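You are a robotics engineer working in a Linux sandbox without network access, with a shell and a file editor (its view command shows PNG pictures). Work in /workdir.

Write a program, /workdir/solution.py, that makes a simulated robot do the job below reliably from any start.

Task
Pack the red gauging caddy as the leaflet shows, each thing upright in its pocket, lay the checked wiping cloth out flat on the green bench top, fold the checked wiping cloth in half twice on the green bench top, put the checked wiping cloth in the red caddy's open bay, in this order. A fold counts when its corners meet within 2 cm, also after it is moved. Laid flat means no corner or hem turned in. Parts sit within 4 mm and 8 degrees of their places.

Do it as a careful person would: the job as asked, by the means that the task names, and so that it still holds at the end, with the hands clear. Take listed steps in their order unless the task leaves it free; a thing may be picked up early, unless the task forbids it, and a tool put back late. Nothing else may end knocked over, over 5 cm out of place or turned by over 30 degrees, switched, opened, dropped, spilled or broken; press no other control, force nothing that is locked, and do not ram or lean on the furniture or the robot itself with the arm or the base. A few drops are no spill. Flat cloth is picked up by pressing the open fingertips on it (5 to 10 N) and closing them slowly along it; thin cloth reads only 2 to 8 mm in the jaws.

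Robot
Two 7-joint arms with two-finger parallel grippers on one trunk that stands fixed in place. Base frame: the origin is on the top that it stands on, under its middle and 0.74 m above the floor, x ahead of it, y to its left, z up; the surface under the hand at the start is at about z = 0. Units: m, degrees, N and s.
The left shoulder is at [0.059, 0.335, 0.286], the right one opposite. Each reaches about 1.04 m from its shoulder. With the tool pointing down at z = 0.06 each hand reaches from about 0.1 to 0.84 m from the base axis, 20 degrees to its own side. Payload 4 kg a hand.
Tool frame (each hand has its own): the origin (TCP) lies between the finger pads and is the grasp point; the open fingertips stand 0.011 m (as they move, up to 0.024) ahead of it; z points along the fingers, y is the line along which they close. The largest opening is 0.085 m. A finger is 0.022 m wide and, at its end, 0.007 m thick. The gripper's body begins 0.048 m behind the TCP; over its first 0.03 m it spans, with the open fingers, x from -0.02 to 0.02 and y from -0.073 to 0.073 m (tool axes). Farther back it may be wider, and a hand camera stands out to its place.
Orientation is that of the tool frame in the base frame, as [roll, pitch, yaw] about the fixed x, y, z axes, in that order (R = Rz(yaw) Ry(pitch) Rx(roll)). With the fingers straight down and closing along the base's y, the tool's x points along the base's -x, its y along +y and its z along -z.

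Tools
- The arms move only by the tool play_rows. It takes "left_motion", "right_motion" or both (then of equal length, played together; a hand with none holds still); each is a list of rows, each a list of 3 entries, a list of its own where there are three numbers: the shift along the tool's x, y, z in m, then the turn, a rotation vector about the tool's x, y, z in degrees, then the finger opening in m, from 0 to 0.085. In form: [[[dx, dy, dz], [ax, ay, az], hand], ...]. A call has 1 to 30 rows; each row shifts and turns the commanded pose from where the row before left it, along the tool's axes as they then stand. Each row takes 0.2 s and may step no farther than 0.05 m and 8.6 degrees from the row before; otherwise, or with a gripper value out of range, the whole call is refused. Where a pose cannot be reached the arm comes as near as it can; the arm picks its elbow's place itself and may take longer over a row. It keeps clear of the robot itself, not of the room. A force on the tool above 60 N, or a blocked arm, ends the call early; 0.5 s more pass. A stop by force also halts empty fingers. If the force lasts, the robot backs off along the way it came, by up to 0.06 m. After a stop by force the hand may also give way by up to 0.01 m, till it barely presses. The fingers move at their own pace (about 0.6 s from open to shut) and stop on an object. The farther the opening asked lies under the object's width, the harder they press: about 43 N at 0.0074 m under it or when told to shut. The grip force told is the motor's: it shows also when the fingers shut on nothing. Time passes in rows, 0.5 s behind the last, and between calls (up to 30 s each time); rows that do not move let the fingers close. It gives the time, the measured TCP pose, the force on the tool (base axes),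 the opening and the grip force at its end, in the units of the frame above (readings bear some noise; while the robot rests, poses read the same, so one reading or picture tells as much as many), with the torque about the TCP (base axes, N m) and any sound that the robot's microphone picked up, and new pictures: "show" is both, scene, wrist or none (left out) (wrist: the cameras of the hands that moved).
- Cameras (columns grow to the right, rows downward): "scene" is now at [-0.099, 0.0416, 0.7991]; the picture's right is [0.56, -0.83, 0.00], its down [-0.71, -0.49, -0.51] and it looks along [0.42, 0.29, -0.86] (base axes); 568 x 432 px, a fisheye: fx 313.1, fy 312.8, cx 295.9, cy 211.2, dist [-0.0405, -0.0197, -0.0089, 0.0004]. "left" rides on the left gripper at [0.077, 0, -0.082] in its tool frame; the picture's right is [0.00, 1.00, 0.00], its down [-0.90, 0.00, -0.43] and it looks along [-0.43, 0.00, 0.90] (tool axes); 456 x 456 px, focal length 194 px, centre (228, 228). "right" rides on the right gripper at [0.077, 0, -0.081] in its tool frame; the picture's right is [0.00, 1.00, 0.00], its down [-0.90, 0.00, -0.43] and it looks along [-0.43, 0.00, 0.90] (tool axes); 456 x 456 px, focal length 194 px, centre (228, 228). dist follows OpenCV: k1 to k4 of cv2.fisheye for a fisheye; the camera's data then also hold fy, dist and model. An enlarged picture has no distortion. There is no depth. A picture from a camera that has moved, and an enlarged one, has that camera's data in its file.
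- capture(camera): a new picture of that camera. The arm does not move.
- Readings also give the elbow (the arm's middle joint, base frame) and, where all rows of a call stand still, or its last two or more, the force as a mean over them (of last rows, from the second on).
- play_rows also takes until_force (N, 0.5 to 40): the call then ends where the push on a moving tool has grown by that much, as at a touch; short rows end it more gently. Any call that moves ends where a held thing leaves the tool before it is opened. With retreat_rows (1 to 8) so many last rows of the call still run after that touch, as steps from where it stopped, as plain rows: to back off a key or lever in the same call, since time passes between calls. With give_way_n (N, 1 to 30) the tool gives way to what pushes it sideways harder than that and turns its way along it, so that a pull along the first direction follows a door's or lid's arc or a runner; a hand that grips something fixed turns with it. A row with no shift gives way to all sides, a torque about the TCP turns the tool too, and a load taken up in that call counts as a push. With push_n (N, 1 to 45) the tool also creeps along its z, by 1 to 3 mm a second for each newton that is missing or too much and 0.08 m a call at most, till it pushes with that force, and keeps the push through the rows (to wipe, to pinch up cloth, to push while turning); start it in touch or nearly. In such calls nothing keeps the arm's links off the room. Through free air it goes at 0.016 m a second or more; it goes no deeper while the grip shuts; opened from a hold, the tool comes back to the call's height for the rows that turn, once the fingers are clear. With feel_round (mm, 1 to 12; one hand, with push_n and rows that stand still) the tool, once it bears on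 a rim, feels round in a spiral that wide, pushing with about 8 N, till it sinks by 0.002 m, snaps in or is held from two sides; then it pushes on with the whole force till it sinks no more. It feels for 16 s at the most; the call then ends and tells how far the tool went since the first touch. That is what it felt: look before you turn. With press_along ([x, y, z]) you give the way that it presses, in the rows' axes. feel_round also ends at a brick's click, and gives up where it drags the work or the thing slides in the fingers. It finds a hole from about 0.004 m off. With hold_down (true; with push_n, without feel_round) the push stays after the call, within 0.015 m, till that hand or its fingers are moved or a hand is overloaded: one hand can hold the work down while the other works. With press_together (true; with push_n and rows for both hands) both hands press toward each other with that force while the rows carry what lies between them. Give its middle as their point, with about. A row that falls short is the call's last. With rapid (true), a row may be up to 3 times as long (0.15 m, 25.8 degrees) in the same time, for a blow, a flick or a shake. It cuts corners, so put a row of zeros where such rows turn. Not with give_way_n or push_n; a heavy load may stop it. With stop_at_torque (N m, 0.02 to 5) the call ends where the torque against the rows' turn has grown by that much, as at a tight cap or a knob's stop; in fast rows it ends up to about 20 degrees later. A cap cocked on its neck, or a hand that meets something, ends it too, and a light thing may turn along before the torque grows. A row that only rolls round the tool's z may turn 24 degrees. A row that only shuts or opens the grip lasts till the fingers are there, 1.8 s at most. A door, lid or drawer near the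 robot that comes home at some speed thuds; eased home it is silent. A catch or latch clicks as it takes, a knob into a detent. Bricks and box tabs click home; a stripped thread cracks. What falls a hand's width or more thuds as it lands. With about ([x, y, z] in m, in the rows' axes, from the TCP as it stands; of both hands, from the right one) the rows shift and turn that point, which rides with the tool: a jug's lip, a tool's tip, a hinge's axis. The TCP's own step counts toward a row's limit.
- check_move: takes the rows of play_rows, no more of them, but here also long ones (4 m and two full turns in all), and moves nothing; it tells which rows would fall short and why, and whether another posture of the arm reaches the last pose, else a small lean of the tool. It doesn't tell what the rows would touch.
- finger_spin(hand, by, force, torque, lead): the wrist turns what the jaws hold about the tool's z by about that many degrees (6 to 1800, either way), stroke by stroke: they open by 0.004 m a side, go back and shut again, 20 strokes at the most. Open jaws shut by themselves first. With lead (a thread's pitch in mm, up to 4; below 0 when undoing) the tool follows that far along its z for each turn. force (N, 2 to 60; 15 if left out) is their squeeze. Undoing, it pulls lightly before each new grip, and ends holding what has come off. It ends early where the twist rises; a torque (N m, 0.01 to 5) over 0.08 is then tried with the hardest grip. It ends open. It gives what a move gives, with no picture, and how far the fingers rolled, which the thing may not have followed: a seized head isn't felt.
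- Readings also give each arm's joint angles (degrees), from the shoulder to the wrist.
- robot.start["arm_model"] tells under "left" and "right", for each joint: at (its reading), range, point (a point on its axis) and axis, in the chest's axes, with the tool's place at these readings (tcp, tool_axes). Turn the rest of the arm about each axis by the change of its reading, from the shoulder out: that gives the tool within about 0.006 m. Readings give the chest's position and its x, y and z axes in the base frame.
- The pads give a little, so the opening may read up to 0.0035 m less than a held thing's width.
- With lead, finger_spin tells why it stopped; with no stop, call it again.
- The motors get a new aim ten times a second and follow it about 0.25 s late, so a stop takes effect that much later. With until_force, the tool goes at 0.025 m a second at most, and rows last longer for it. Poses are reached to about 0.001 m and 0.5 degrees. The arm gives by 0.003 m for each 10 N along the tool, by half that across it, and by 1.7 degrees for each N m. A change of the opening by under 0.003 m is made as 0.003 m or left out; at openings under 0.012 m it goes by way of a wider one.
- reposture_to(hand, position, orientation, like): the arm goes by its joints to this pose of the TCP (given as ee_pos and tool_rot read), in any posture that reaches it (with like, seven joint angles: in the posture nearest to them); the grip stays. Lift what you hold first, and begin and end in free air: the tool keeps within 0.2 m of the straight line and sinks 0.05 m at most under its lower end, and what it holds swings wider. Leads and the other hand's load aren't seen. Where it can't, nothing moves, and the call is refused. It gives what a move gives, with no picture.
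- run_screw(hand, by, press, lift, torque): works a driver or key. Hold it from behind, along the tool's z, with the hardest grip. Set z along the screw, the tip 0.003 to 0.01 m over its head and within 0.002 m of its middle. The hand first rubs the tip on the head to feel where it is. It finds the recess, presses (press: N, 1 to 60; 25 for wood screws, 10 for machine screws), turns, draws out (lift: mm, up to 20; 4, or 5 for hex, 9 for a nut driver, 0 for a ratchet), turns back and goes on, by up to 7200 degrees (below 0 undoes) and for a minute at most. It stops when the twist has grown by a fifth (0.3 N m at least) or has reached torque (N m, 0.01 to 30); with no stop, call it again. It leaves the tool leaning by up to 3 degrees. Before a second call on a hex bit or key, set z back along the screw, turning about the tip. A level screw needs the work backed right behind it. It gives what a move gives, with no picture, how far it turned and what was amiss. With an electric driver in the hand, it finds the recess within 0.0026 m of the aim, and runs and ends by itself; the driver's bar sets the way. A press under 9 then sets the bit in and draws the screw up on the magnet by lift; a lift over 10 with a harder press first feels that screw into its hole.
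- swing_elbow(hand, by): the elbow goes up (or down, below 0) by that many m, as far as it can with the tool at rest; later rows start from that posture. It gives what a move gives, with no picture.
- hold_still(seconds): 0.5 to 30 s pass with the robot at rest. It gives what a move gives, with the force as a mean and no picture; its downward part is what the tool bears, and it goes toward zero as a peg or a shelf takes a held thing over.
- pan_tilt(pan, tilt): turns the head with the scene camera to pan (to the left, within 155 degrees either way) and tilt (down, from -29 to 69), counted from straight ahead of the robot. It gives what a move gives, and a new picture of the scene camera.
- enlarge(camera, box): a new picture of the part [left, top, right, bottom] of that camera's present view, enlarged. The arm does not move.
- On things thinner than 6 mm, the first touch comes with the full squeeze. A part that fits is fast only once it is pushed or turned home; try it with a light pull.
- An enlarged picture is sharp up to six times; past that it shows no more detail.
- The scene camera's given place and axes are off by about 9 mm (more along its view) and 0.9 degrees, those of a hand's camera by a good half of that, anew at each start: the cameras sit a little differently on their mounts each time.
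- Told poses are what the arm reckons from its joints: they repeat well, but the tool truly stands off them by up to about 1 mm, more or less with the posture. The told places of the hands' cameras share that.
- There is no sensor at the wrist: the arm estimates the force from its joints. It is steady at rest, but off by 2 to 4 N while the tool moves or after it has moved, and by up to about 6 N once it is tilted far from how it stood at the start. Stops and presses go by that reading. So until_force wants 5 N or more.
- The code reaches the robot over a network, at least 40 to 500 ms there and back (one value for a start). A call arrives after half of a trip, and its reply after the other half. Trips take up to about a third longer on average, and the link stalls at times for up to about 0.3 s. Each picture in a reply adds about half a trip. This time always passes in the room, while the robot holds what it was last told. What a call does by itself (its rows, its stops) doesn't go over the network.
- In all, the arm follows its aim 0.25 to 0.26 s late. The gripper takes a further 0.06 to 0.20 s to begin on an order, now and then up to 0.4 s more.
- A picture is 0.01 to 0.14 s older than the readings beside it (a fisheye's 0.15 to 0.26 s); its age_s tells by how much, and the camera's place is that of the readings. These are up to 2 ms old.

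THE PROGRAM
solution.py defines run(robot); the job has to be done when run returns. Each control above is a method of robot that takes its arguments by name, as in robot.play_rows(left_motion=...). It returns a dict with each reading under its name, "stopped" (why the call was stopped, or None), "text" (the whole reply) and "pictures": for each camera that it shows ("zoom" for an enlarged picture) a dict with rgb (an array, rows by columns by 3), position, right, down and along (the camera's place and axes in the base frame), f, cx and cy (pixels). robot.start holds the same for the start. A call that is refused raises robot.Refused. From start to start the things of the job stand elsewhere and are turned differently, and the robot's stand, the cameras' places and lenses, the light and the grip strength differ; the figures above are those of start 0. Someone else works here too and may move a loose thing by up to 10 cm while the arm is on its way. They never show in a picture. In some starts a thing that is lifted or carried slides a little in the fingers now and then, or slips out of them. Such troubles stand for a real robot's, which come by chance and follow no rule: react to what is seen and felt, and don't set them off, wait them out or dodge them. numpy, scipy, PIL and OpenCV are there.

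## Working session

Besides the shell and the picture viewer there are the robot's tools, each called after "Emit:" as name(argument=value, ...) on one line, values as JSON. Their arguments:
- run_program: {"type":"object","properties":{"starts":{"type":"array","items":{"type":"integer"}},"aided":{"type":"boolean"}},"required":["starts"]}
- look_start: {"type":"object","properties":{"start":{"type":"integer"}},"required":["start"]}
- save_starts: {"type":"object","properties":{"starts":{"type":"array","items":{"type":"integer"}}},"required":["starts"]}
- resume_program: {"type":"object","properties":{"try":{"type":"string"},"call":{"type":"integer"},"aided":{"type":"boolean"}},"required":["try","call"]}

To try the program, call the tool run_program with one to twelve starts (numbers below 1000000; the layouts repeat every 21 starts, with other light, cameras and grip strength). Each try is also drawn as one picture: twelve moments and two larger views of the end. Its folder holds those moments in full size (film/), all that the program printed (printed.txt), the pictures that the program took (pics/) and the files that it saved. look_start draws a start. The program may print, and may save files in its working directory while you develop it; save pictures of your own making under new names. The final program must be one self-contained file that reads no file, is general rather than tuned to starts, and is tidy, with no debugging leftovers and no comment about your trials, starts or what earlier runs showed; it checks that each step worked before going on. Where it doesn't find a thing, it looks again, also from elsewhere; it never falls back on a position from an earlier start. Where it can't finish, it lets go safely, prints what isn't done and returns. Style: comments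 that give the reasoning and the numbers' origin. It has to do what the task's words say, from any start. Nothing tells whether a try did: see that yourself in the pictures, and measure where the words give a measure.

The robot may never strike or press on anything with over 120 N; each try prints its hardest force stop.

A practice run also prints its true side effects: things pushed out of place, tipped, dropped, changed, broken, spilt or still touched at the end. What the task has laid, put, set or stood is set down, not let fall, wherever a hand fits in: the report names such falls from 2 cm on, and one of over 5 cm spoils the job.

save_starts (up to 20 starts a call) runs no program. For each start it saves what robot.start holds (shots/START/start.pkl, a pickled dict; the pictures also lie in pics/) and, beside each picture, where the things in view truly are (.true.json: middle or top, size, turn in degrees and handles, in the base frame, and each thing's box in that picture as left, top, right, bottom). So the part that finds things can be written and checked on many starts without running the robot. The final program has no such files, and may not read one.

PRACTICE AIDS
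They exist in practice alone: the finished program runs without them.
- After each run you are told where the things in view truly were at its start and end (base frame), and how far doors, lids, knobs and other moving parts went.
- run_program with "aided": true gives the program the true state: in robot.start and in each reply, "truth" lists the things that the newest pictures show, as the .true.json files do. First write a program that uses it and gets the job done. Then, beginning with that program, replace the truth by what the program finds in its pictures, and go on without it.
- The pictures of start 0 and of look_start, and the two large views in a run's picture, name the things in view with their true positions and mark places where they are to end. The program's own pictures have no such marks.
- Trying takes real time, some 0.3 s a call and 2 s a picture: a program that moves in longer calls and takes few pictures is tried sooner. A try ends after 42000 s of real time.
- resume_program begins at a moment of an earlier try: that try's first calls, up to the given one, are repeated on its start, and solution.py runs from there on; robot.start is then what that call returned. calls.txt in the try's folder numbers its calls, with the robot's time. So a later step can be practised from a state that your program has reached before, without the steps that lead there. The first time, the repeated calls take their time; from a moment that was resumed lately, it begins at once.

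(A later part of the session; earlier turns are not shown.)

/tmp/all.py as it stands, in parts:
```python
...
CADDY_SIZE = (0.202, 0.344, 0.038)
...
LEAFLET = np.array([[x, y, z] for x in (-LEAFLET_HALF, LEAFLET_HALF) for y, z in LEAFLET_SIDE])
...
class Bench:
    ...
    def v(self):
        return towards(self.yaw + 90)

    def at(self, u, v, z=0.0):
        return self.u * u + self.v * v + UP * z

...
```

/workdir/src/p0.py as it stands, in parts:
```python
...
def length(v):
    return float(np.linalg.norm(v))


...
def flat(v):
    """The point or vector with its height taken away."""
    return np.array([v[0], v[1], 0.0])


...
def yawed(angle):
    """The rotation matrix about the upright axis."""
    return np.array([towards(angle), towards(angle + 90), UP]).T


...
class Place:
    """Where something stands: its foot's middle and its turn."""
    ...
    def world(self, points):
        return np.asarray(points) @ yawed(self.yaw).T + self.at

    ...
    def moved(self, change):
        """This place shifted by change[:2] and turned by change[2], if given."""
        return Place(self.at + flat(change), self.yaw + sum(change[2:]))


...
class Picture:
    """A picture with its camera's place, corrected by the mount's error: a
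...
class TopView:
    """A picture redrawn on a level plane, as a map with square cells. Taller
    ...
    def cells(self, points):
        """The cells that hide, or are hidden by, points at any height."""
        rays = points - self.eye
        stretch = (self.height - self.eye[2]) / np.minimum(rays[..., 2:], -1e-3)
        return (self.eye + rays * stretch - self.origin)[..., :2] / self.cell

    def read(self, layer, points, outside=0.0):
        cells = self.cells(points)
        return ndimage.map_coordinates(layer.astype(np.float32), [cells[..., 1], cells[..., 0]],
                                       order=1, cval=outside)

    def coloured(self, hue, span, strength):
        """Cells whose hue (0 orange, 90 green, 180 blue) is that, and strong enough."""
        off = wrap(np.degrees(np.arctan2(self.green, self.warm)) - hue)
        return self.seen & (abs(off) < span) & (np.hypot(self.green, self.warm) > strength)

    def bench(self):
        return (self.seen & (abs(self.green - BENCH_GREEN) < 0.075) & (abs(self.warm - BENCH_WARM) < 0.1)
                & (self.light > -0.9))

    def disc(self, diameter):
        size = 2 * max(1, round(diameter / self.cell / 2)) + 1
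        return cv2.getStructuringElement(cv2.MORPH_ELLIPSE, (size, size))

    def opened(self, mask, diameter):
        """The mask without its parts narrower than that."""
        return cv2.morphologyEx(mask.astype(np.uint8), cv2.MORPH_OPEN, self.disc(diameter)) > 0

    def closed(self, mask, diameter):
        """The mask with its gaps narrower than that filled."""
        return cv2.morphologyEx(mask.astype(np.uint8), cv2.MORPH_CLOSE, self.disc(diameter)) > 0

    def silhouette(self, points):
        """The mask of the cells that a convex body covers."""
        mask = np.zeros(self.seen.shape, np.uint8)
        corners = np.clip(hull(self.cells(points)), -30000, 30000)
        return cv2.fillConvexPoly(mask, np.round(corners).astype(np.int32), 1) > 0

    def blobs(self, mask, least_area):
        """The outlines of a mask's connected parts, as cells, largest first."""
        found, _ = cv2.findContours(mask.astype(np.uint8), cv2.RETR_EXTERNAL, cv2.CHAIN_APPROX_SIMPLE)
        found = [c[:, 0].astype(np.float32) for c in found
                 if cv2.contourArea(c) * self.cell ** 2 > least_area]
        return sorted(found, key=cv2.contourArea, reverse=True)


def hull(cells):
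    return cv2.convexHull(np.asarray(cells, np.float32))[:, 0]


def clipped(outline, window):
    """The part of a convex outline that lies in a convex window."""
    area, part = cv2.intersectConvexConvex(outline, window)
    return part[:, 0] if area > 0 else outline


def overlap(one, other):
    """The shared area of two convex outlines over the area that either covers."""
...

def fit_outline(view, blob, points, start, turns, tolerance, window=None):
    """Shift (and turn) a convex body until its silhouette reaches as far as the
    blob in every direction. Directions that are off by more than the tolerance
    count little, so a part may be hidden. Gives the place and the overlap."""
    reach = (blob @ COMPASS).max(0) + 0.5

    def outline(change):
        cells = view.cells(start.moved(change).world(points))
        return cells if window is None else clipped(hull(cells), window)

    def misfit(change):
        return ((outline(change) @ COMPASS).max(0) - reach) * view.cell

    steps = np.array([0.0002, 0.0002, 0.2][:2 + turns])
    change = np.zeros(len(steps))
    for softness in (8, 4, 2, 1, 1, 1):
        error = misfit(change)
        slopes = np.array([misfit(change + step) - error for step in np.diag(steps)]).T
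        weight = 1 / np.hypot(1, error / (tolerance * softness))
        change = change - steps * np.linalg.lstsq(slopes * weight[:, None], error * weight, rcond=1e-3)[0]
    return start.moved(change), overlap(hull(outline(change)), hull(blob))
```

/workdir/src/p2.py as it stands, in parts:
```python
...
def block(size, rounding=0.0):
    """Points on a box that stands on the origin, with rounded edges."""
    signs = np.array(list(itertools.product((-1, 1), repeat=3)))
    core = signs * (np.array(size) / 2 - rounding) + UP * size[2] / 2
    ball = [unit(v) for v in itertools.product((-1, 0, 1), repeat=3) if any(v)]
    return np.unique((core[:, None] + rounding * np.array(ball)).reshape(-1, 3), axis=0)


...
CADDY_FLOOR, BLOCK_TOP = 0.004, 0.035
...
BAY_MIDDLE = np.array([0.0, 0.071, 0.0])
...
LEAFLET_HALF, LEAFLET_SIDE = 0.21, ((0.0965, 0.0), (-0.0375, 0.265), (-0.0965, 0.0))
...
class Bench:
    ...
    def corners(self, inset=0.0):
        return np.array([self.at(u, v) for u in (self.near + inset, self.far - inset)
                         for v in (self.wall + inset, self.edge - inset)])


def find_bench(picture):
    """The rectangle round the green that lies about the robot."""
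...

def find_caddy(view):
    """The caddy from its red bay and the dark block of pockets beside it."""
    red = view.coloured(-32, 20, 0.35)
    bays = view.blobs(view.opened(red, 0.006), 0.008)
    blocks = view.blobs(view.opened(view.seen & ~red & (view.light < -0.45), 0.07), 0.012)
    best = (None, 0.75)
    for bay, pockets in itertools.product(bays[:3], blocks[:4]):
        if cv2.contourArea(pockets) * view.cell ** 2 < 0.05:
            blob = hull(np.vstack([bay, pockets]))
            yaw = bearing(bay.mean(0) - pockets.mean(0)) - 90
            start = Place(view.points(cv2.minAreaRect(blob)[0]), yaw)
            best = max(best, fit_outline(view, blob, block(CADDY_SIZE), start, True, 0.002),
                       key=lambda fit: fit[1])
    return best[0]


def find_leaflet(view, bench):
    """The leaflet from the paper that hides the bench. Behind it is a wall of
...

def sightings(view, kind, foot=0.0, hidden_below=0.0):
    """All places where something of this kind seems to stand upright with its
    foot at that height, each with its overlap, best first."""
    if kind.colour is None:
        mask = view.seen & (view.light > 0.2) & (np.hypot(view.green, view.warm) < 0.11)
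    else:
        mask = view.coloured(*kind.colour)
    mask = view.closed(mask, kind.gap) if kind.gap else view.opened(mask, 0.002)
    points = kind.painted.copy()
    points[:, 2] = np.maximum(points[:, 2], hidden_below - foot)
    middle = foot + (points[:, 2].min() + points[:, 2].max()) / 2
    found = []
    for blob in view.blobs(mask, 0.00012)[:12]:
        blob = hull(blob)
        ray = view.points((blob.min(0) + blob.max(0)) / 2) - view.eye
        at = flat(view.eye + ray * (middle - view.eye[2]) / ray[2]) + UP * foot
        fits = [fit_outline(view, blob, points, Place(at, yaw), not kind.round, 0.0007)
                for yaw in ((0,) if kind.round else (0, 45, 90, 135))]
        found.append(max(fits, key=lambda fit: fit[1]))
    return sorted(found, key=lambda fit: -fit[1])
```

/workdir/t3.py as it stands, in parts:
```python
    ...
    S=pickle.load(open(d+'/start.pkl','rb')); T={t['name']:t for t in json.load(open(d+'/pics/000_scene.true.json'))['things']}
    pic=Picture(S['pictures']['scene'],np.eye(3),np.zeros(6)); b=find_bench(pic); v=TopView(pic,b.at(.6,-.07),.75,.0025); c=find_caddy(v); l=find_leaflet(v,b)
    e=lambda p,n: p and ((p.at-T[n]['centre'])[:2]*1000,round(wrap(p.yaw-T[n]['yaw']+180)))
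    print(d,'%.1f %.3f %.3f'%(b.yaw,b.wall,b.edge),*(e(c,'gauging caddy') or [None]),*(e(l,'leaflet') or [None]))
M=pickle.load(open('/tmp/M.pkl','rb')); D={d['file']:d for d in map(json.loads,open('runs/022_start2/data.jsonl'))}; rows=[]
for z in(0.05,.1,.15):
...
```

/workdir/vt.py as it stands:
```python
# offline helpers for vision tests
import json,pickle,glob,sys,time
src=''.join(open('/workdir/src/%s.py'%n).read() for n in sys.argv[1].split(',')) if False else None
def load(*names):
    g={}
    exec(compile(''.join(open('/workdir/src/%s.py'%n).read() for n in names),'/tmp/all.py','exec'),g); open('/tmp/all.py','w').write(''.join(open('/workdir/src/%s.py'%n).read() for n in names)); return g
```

View /tmp/a.png

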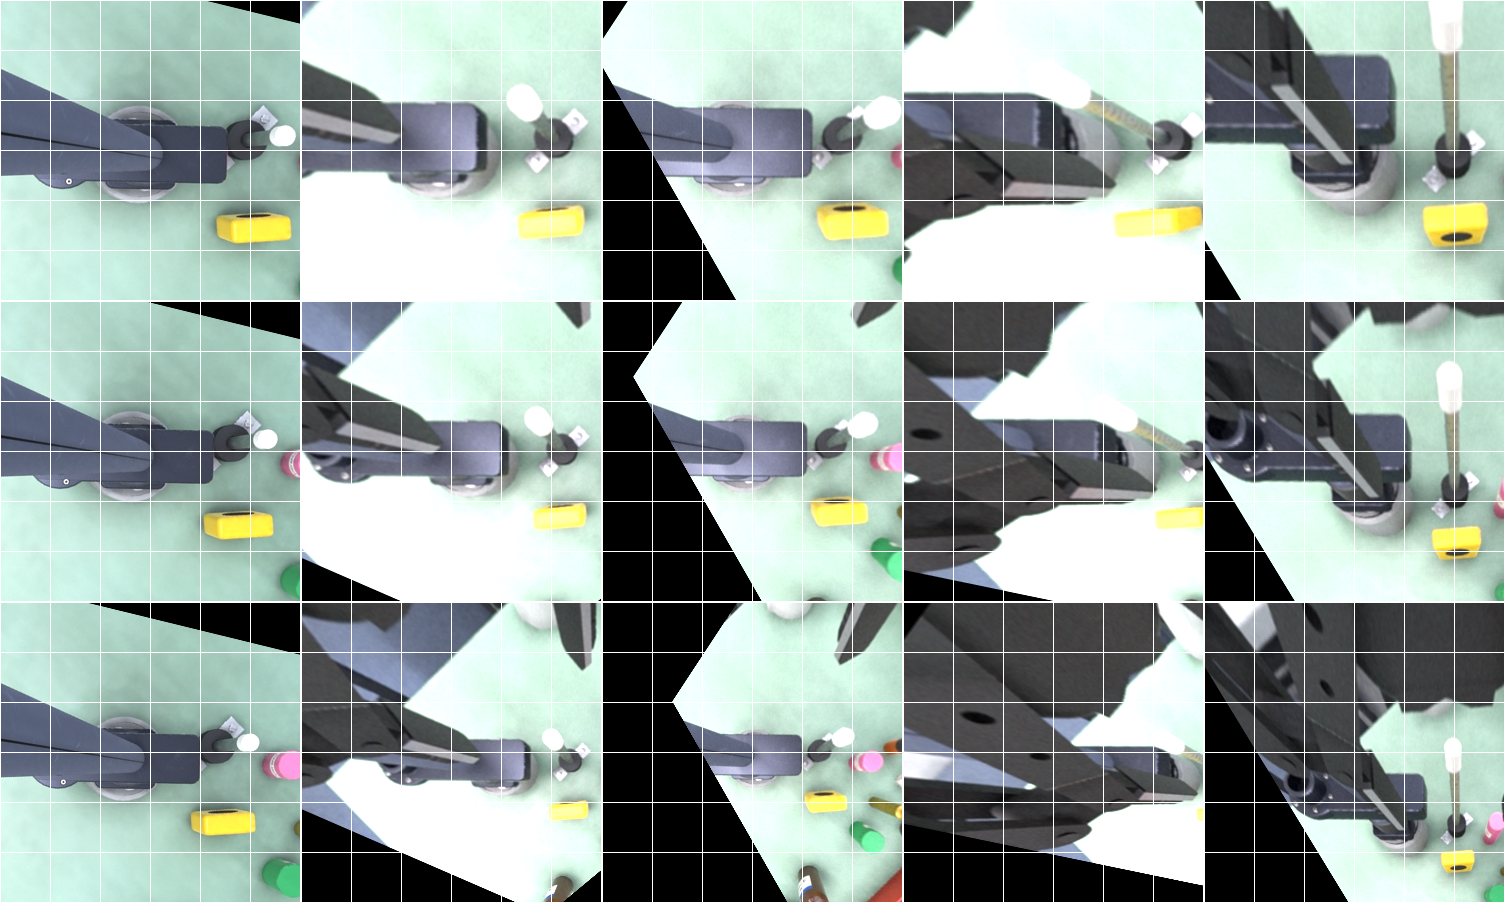

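```bash
cd /workdir; cat > t2.py <<'E'
from vt import *
globals().update(load('p0','p2')); np.set_printoptions(precision=3,suppress=True,linewidth=200)
rows=[]
for n in(2,12,14):
    D={d['file']:d for d in map(json.loads,open('runs/022_start%d/data.jsonl'%n))}; T={t['name']:t for t in json.load(open('shots/%d/pics/000_scene.true.json'%n))['things']}
    def P(f): d=D[f]; return Picture(dict(d['cam'],rgb=cv2.imread('runs/022_start%d/'%n+f)[:,:,::-1]),np.eye(3),np.zeros(6))
    p=P('k_scene.png'); b=find_bench(p); v=TopView(p,b.at(.6,-.07),.6,.002); a=np.ascontiguousarray(v.rgb.astype(np.uint8))
    for pl,c in[(Place(flat(T['leaflet']['centre']),T['leaflet']['yaw']+180),(255,0,0)),(find_leaflet(v,b),(0,0,255))]:
        cv2.polylines(a,[hull(v.cells(pl.world(LEAFLET))).astype(int)],True,c)
    cv2.polylines(a,[hull(v.cells(find_caddy(v).world(block(CADDY_SIZE)))).astype(int)],True,(0,0,255))
    rows.append(a)
cv2.imwrite('/tmp/a.png',np.hstack(rows)[:,:,::-1])
E
python t2.py
```

```text
Traceback (most recent call last):
  File "/workdir/t2.py", line 10, in <module>
    cv2.polylines(a,[hull(v.cells(find_caddy(v).world(block(CADDY_SIZE)))).astype(int)],True,(0,0,255))
                                  ^^^^^^^^^^^^^^^^^^^
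AttributeError: 'NoneType' object has no attribute 'world'
```

View /tmp/a.png

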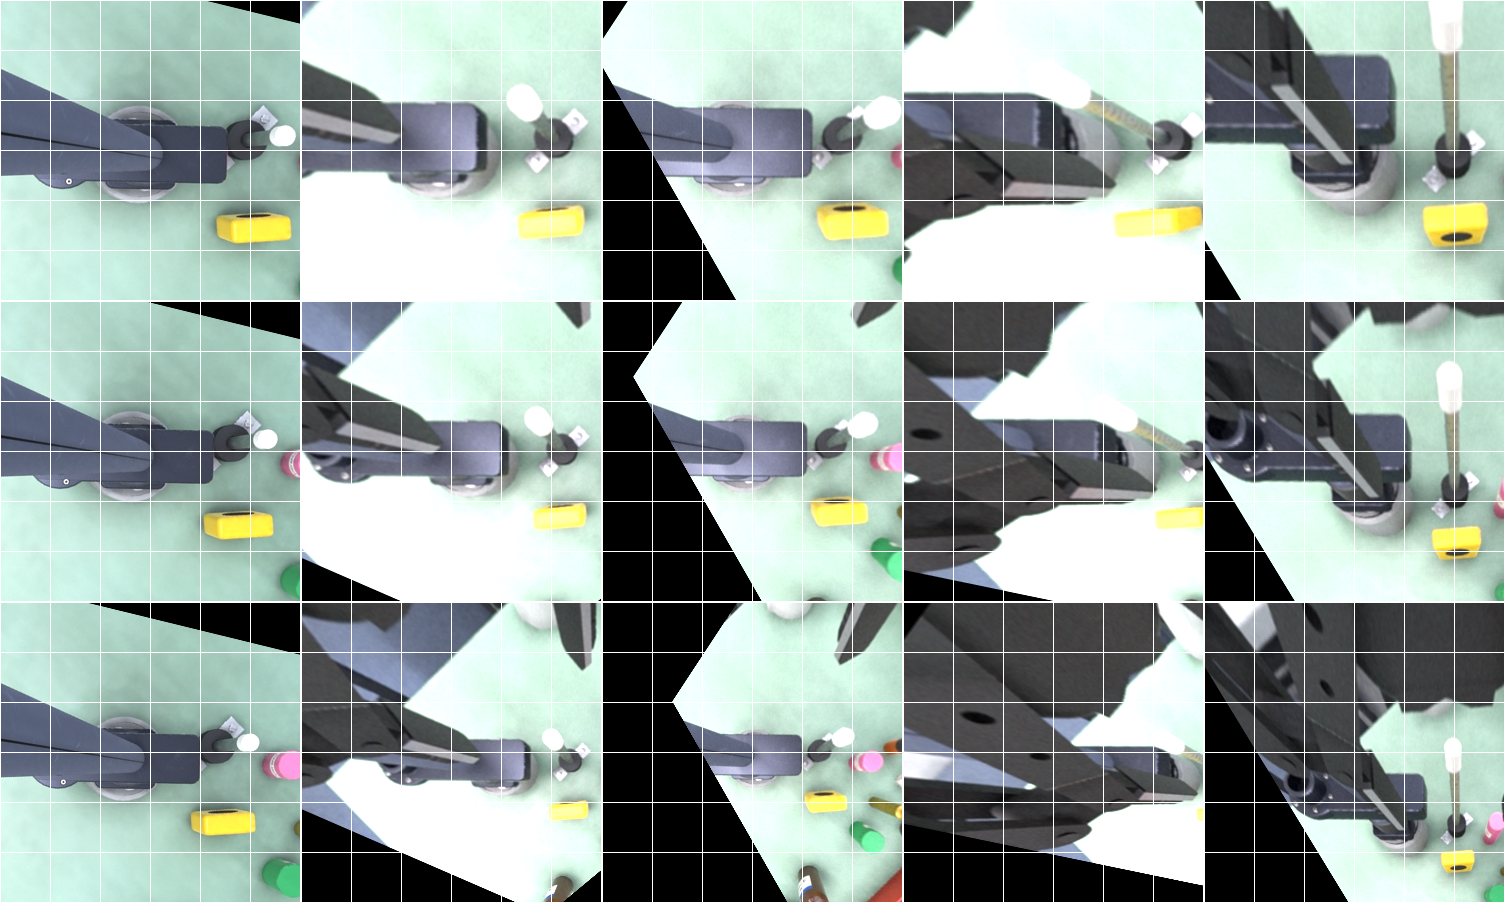

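```bash
cd /workdir; python - <<'E'
s=open('src/p2.py').read()
a=s.index("def find_caddy"); b=s.index("def sightings")
s=s[:a]+'''def patch(xs, ys, z, count=8):
    """A grid of points on a level rectangle."""
    return np.array([[x, y, z] for x in np.linspace(*xs, count) for y in np.linspace(*ys, count)])


def find_caddy(view):
    """The caddy from its red bay and the dark block of pockets beside it."""
    red = view.coloured(-32, 20, 0.35)
    dark = view.seen & ~red & ~view.bench() & (view.light < -0.35)
    marks = [(red, patch((-0.09, 0.09), (-0.015, 0.16), 0.02)),
             (dark, patch((-0.092, 0.092), (-0.163, -0.031), BLOCK_TOP))]
    starts = [Place(view.points(bay.mean(0)) - yawed(yaw) @ BAY_MIDDLE, yaw)
              for bay in view.blobs(view.opened(red, 0.03), 0.006)[:3] for yaw in range(0, 360, 30)]
    place, score = fit_marks(view, marks, starts)
    return place if score > 0.6 else None


def find_leaflet(view, bench):
    """The leaflet from the edges of its sheet against the bench top. Behind it
    is a wall of the same shade, so the rest of its outline tells nothing."""
    paper = (view.seen & view.silhouette(bench.corners(0.02)) & (view.green < 0.06)
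             & (view.light > -0.1) & (np.hypot(view.green, view.warm) < 0.16))
    paper = view.opened(view.closed(view.opened(paper, 0.008), 0.02), 0.04)
    foot, top = (np.array([0.0, y, z]) for y, z in LEAFLET_SIDE[:2])

    def border(out):
        half, low = LEAFLET_HALF + out, -out / length(top - foot)
        edges = [(x, low) for x in np.linspace(-half, half, 30)]
        edges += [(x, share) for x in (-half, half) for share in np.linspace(low, 0.6, 15)]
        return np.array([foot + (top - foot) * share + [x, 0, 0] for x, share in edges])

    middle = np.array([0.0, -0.06, 0.0])
    starts = [Place(view.points(blob.mean(0)) - yawed(bench.yaw + turn) @ (middle + [shift, 0, 0]), bench.yaw + turn)
              for blob in view.blobs(paper, 0.04) if view.points(blob.mean(0)) @ bench.v < bench.edge - 0.25
              for turn in (-25, 0, 25) for shift in (0.05, 0.15, 0.25)]
    place, score = fit_marks(view, [(paper, border(-0.005)), (view.bench(), border(0.005))], starts)
    return place if score > 0.45 else None


'''+s[b:]
open('src/p2.py','w').write(s)
s=open('src/p0.py').read()
s=s.replace("layer.astype(np.float32), [cells","np.asarray(layer, np.float32), [cells")
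s=s.replace('''def clipped(outline, window):
    """The part of a convex outline that lies in a convex window."""
    area, part = cv2.intersectConvexConvex(outline, window)
    return part[:, 0] if area > 0 else outline


''','')
s=s.replace("tolerance, window=None):","tolerance):").replace("""        cells = view.cells(start.moved(change).world(points))
        return cells if window is None else clipped(hull(cells), window)
""","""        return view.cells(start.moved(change).world(points))
""")
s+='''

def climb(score, place, step, least):
    """The nearest best place, by steps that halve whenever none of them helps."""
    best = score(place)
    while step >= least:
        tries = [place.moved(np.multiply(way, [step, step, step * 400]))
                 for way in itertools.product((-1, 0, 1), repeat=3) if any(way)]
        scores = [score(other) for other in tries]
        if max(scores) > best:
            best, place = max(scores), tries[int(np.argmax(scores))]
        else:
            step /= 2
    return place, best


def fit_marks(view, marks, starts):
    """The place where a thing's marks (pairs of a mask and of points that should
    lie in it) fit best, and the share that do. Blurred masks draw it near first."""
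    fits = [(place, 0.0) for place in starts]
    for blur, keep in ((0.025, 4), (0.008, 2), (0.003, 1)):
        layers = [(cv2.GaussianBlur(mask.astype(np.float32), (0, 0), blur / view.cell), points)
                  for mask, points in marks]

        def score(place):
            return np.mean([view.read(layer, place.world(points)).mean() for layer, points in layers])

        places = sorted((place for place, _ in fits), key=score, reverse=True)[:keep]
        fits = [climb(score, place, blur, blur / 4) for place in places]
    return fits[0] if fits else (None, 0.0)
'''
open('src/p0.py','w').write(s)
s=open('t3.py').read(); s=s[:s.index('M=pickle')].replace("pic=Picture","t0=time.time(); pic=Picture").replace("or [None]))\n","or [None]),round(time.time()-t0,1))\n"); open('t3.py','w').write(s)
E
python t2.py; python t3.py
```

```text
shots/0 44.5 -0.429 0.304 [18. 20.] 0 [18. 19.] 0 0.4
shots/1 43.9 -0.426 0.296 [22. 12.] -3 [10.  1.] -1 0.3
shots/10 44.7 -0.437 0.294 [30. 27.] 0 [22. -5.] 18 0.3
shots/1003 45.4 -0.445 0.271 [18. -6.] -1 [14. -5.] 1 0.3
shots/1018 45.0 -0.429 0.290 [-7. -8.] -1 [-16.  -6.] 0 0.3
shots/11 44.7 -0.463 0.274 [32.  1.] -3 [36. -3.] -1 0.3
shots/12 44.4 -0.465 0.278 [30. -4.] -3 [ 38. -39.] 17 0.3
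shots/13 45.2 -0.432 0.292 [8. 9.] -2 [5. 8.] 0 0.3
shots/14 45.4 -0.428 0.294 [-3.  1.] -2 [-11.  -3.] 1 0.3
shots/15 44.7 -0.436 0.289 [14.  0.] 0 [ 9. -3.] 0 0.3
shots/16 45.2 -0.434 0.288 [13.  7.] -2 [6. 3.] 0 0.3
shots/17 45.0 -0.434 0.284 [ 6. -5.] 0 None 0.2
shots/19 44.7 -0.432 0.286 [14.  2.] -1 [133. 135.] 0 0.3
shots/2 45.7 -0.435 0.288 [ 8. 15.] 0 [11. 16.] 1 0.3
shots/20 45.0 -0.437 0.284 [-19. -26.] -1 [-30. -32.] 0 0.3
shots/21 45.0 -0.420 0.307 [-7. 11.] -1 [-13.   8.] 1 0.3
shots/22 43.3 -0.455 0.293 [43. 11.] -4 [38. -2.] -1 0.3
shots/24 44.7 -0.445 0.283 [27.  6.] -1 [ 59. -16.] 20 0.3
shots/39 44.6 -0.430 0.284 [ -6. -21.] -1 [ 35. -42.] 15 0.3
shots/4 45.0 -0.423 0.293 [ 8. 12.] -2 [-64. -23.] 18 0.3
shots/42 45.3 -0.451 0.290 [24. 16.] -2 [-24.  -6.] 10 0.3
shots/45 46.0 -0.432 0.290 [-5.  0.] -2 [ 29. -24.] 20 0.3
shots/5 45.0 -0.451 0.279 [14. -5.] -2 [ 12. -10.] 0 0.3
shots/6 46.0 -0.452 0.301 [19. 23.] 1 [28. 28.] 1 0.3
shots/60 44.9 -0.448 0.274 [ 19. -13.] 0 [ -21. -174.] 11 0.3
shots/7 44.7 -0.415 0.297 [ 6. 20.] -1 [ 2. 19.] 0 0.3
shots/8 45.0 -0.437 0.287 [ 4. -5.] -1 [-2. -6.] 0 0.3
shots/9 44.4 -0.458 0.278 [23. -7.] -3 [-37. -45.] 15 0.3
```

View /tmp/a.png

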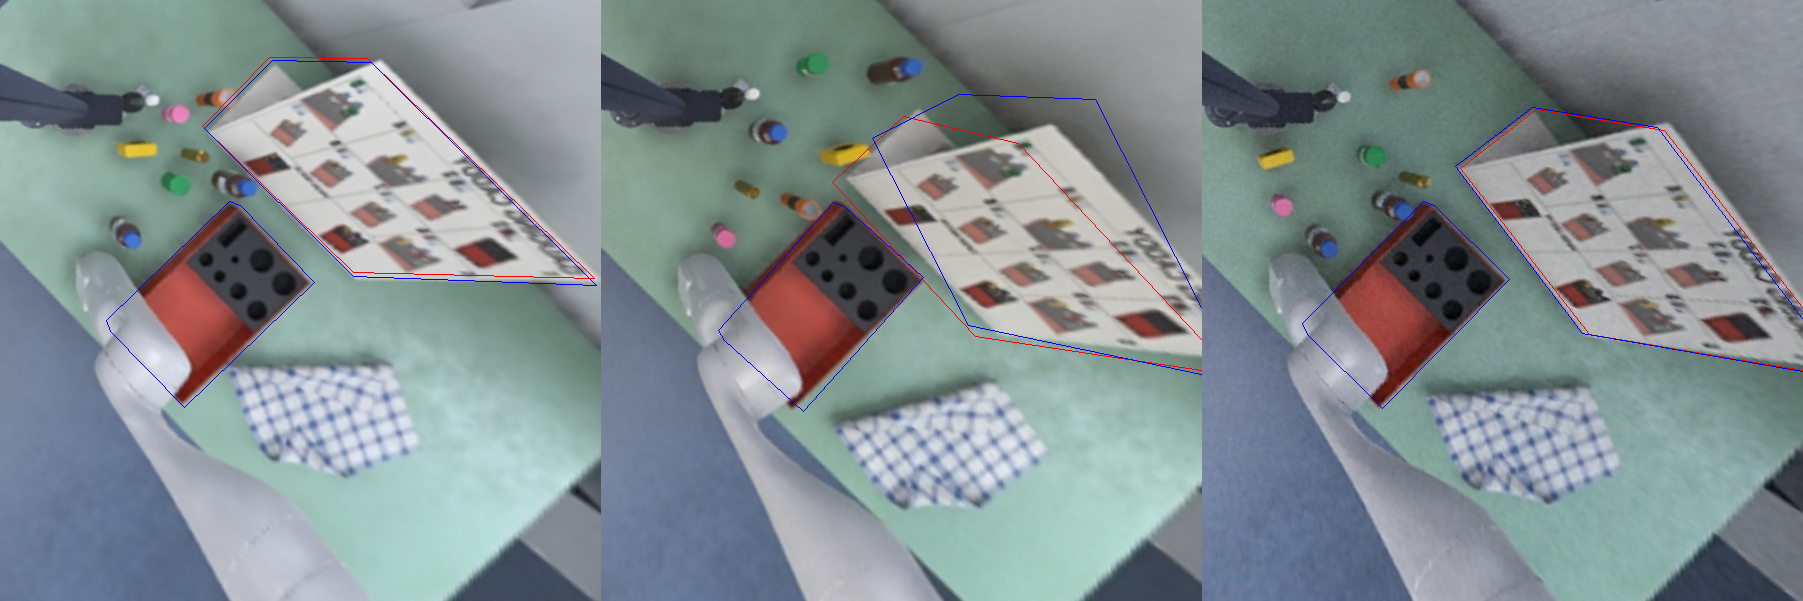

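```bash
cd /workdir; python - <<'E'
s=open('src/p2.py').read()
a=s.index("def find_leaflet"); b=s.index("def sightings")
s=s[:a]+'''def find_leaflet(view, bench):
    """The leaflet from the edges of its paper against the bench top. Behind it
    is a wall of the same shade, so the rest of its outline tells nothing."""
    paper = (view.seen & view.silhouette(bench.corners(0.02)) & (view.green < 0.06)
             & (view.light > -0.25) & (np.hypot(view.green, view.warm) < 0.16))
    paper = view.opened(view.closed(view.opened(paper, 0.008), 0.02), 0.04)
    rim = view.grown(paper, 0.012) & view.grown(view.bench() & ~paper, 0.012)
    front, top, back = LEAFLET[:3], LEAFLET[3:], None
    near, far = LEAFLET[:3], LEAFLET[3:]
    edges = [np.linspace(near[0], far[0], 36)]
    for foot, top, back in (near, far):
        edges += [np.linspace(foot, (foot + top) / 2, 12), np.linspace(foot, back, 12)]
    # Any corner of the paper may be a corner of the sheet's foot.
    starts = [Place(corner - yawed(bench.yaw + turn) @ foot, bench.yaw + turn)
              for blob in view.blobs(paper, 0.02)
              for corner in view.points(cv2.approxPolyDP(blob, 0.012 / view.cell, True)[:, 0])
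              for foot in (near[0], far[0]) for turn in range(-40, 41, 8)]
    place, score = fit_marks(view, [(rim, np.vstack(edges))], starts)
    return place if score > 0.3 else None


'''.replace("    front, top, back = LEAFLET[:3], LEAFLET[3:], None\n","")+s[b:]
open('src/p2.py','w').write(s)
s=open('src/p0.py').read()
s=s.replace('''    def silhouette(self''','''    def grown(self, mask, diameter):
        return cv2.dilate(mask.astype(np.uint8), self.disc(diameter)) > 0

    def silhouette(self''').replace("((0.025, 4), (0.008, 2), (0.003, 1))","((0.015, 6), (0.007, 3), (0.003, 1))")
open('src/p0.py','w').write(s)
E
python t3.py | cut -d' ' -f1,5- | paste - -
```

```text
shots/0 [19. 20.] 0 [11. 13.] 1 0.5	shots/1 [22. 11.] -3 [12.  1.] -1 0.4
shots/10 [30. 27.] 0 [27. 28.] 1 0.4	shots/1003 [18. -6.] 0 [17. -3.] 0 0.4
shots/1018 [-7. -8.] -1 [-12.  -5.] 0 0.4	shots/11 [32.  1.] -3 [33. -6.] 0 0.5
shots/12 [30. -4.] -3 [ 26. -14.] -1 0.4	shots/13 [8. 9.] -2 [6. 7.] 0 0.4
shots/14 [-3.  1.] -2 [-9. -2.] 0 0.5	shots/15 [15.  0.] 0 [ 9. -3.] 0 0.5
shots/16 [13.  6.] -2 [8. 5.] 1 0.5	shots/17 [ 6. -5.] 1 [ 3. -3.] 0 0.5
shots/19 [14.  3.] -1 [10.  3.] -1 0.5	shots/2 [ 8. 14.] 0 [12. 16.] 0 0.4
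shots/20 [-19. -27.] 0 [-21. -24.] 0 0.4	shots/21 [-6. 11.] -1 [-12.   7.] 1 0.4
shots/22 [42. 11.] -4 [ 30. -11.] -1 0.4	shots/24 [27.  7.] -1 [22.  6.] 1 0.4
shots/39 [ -5. -21.] -1 None 0.5	shots/4 [ 8. 12.] -2 [ 4. 10.] 0 0.4
shots/42 [25. 16.] -2 [20.  7.] 1 0.4	shots/45 [-5. -0.] -2 [-8. -1.] 1 0.4
shots/5 [14. -5.] -2 [ 12. -11.] 0 0.5	shots/6 [19. 23.] 0 [19. 18.] 1 0.5
shots/60 [ 19. -13.] 0 [ 13. -12.] 0 0.5	shots/7 [ 7. 21.] -2 [ 4. 19.] -1 0.5
shots/8 [ 4. -5.] -1 [ 1. -6.] 0 0.4	shots/9 [23. -7.] -3 [ 21. -18.] -1 0.5
```

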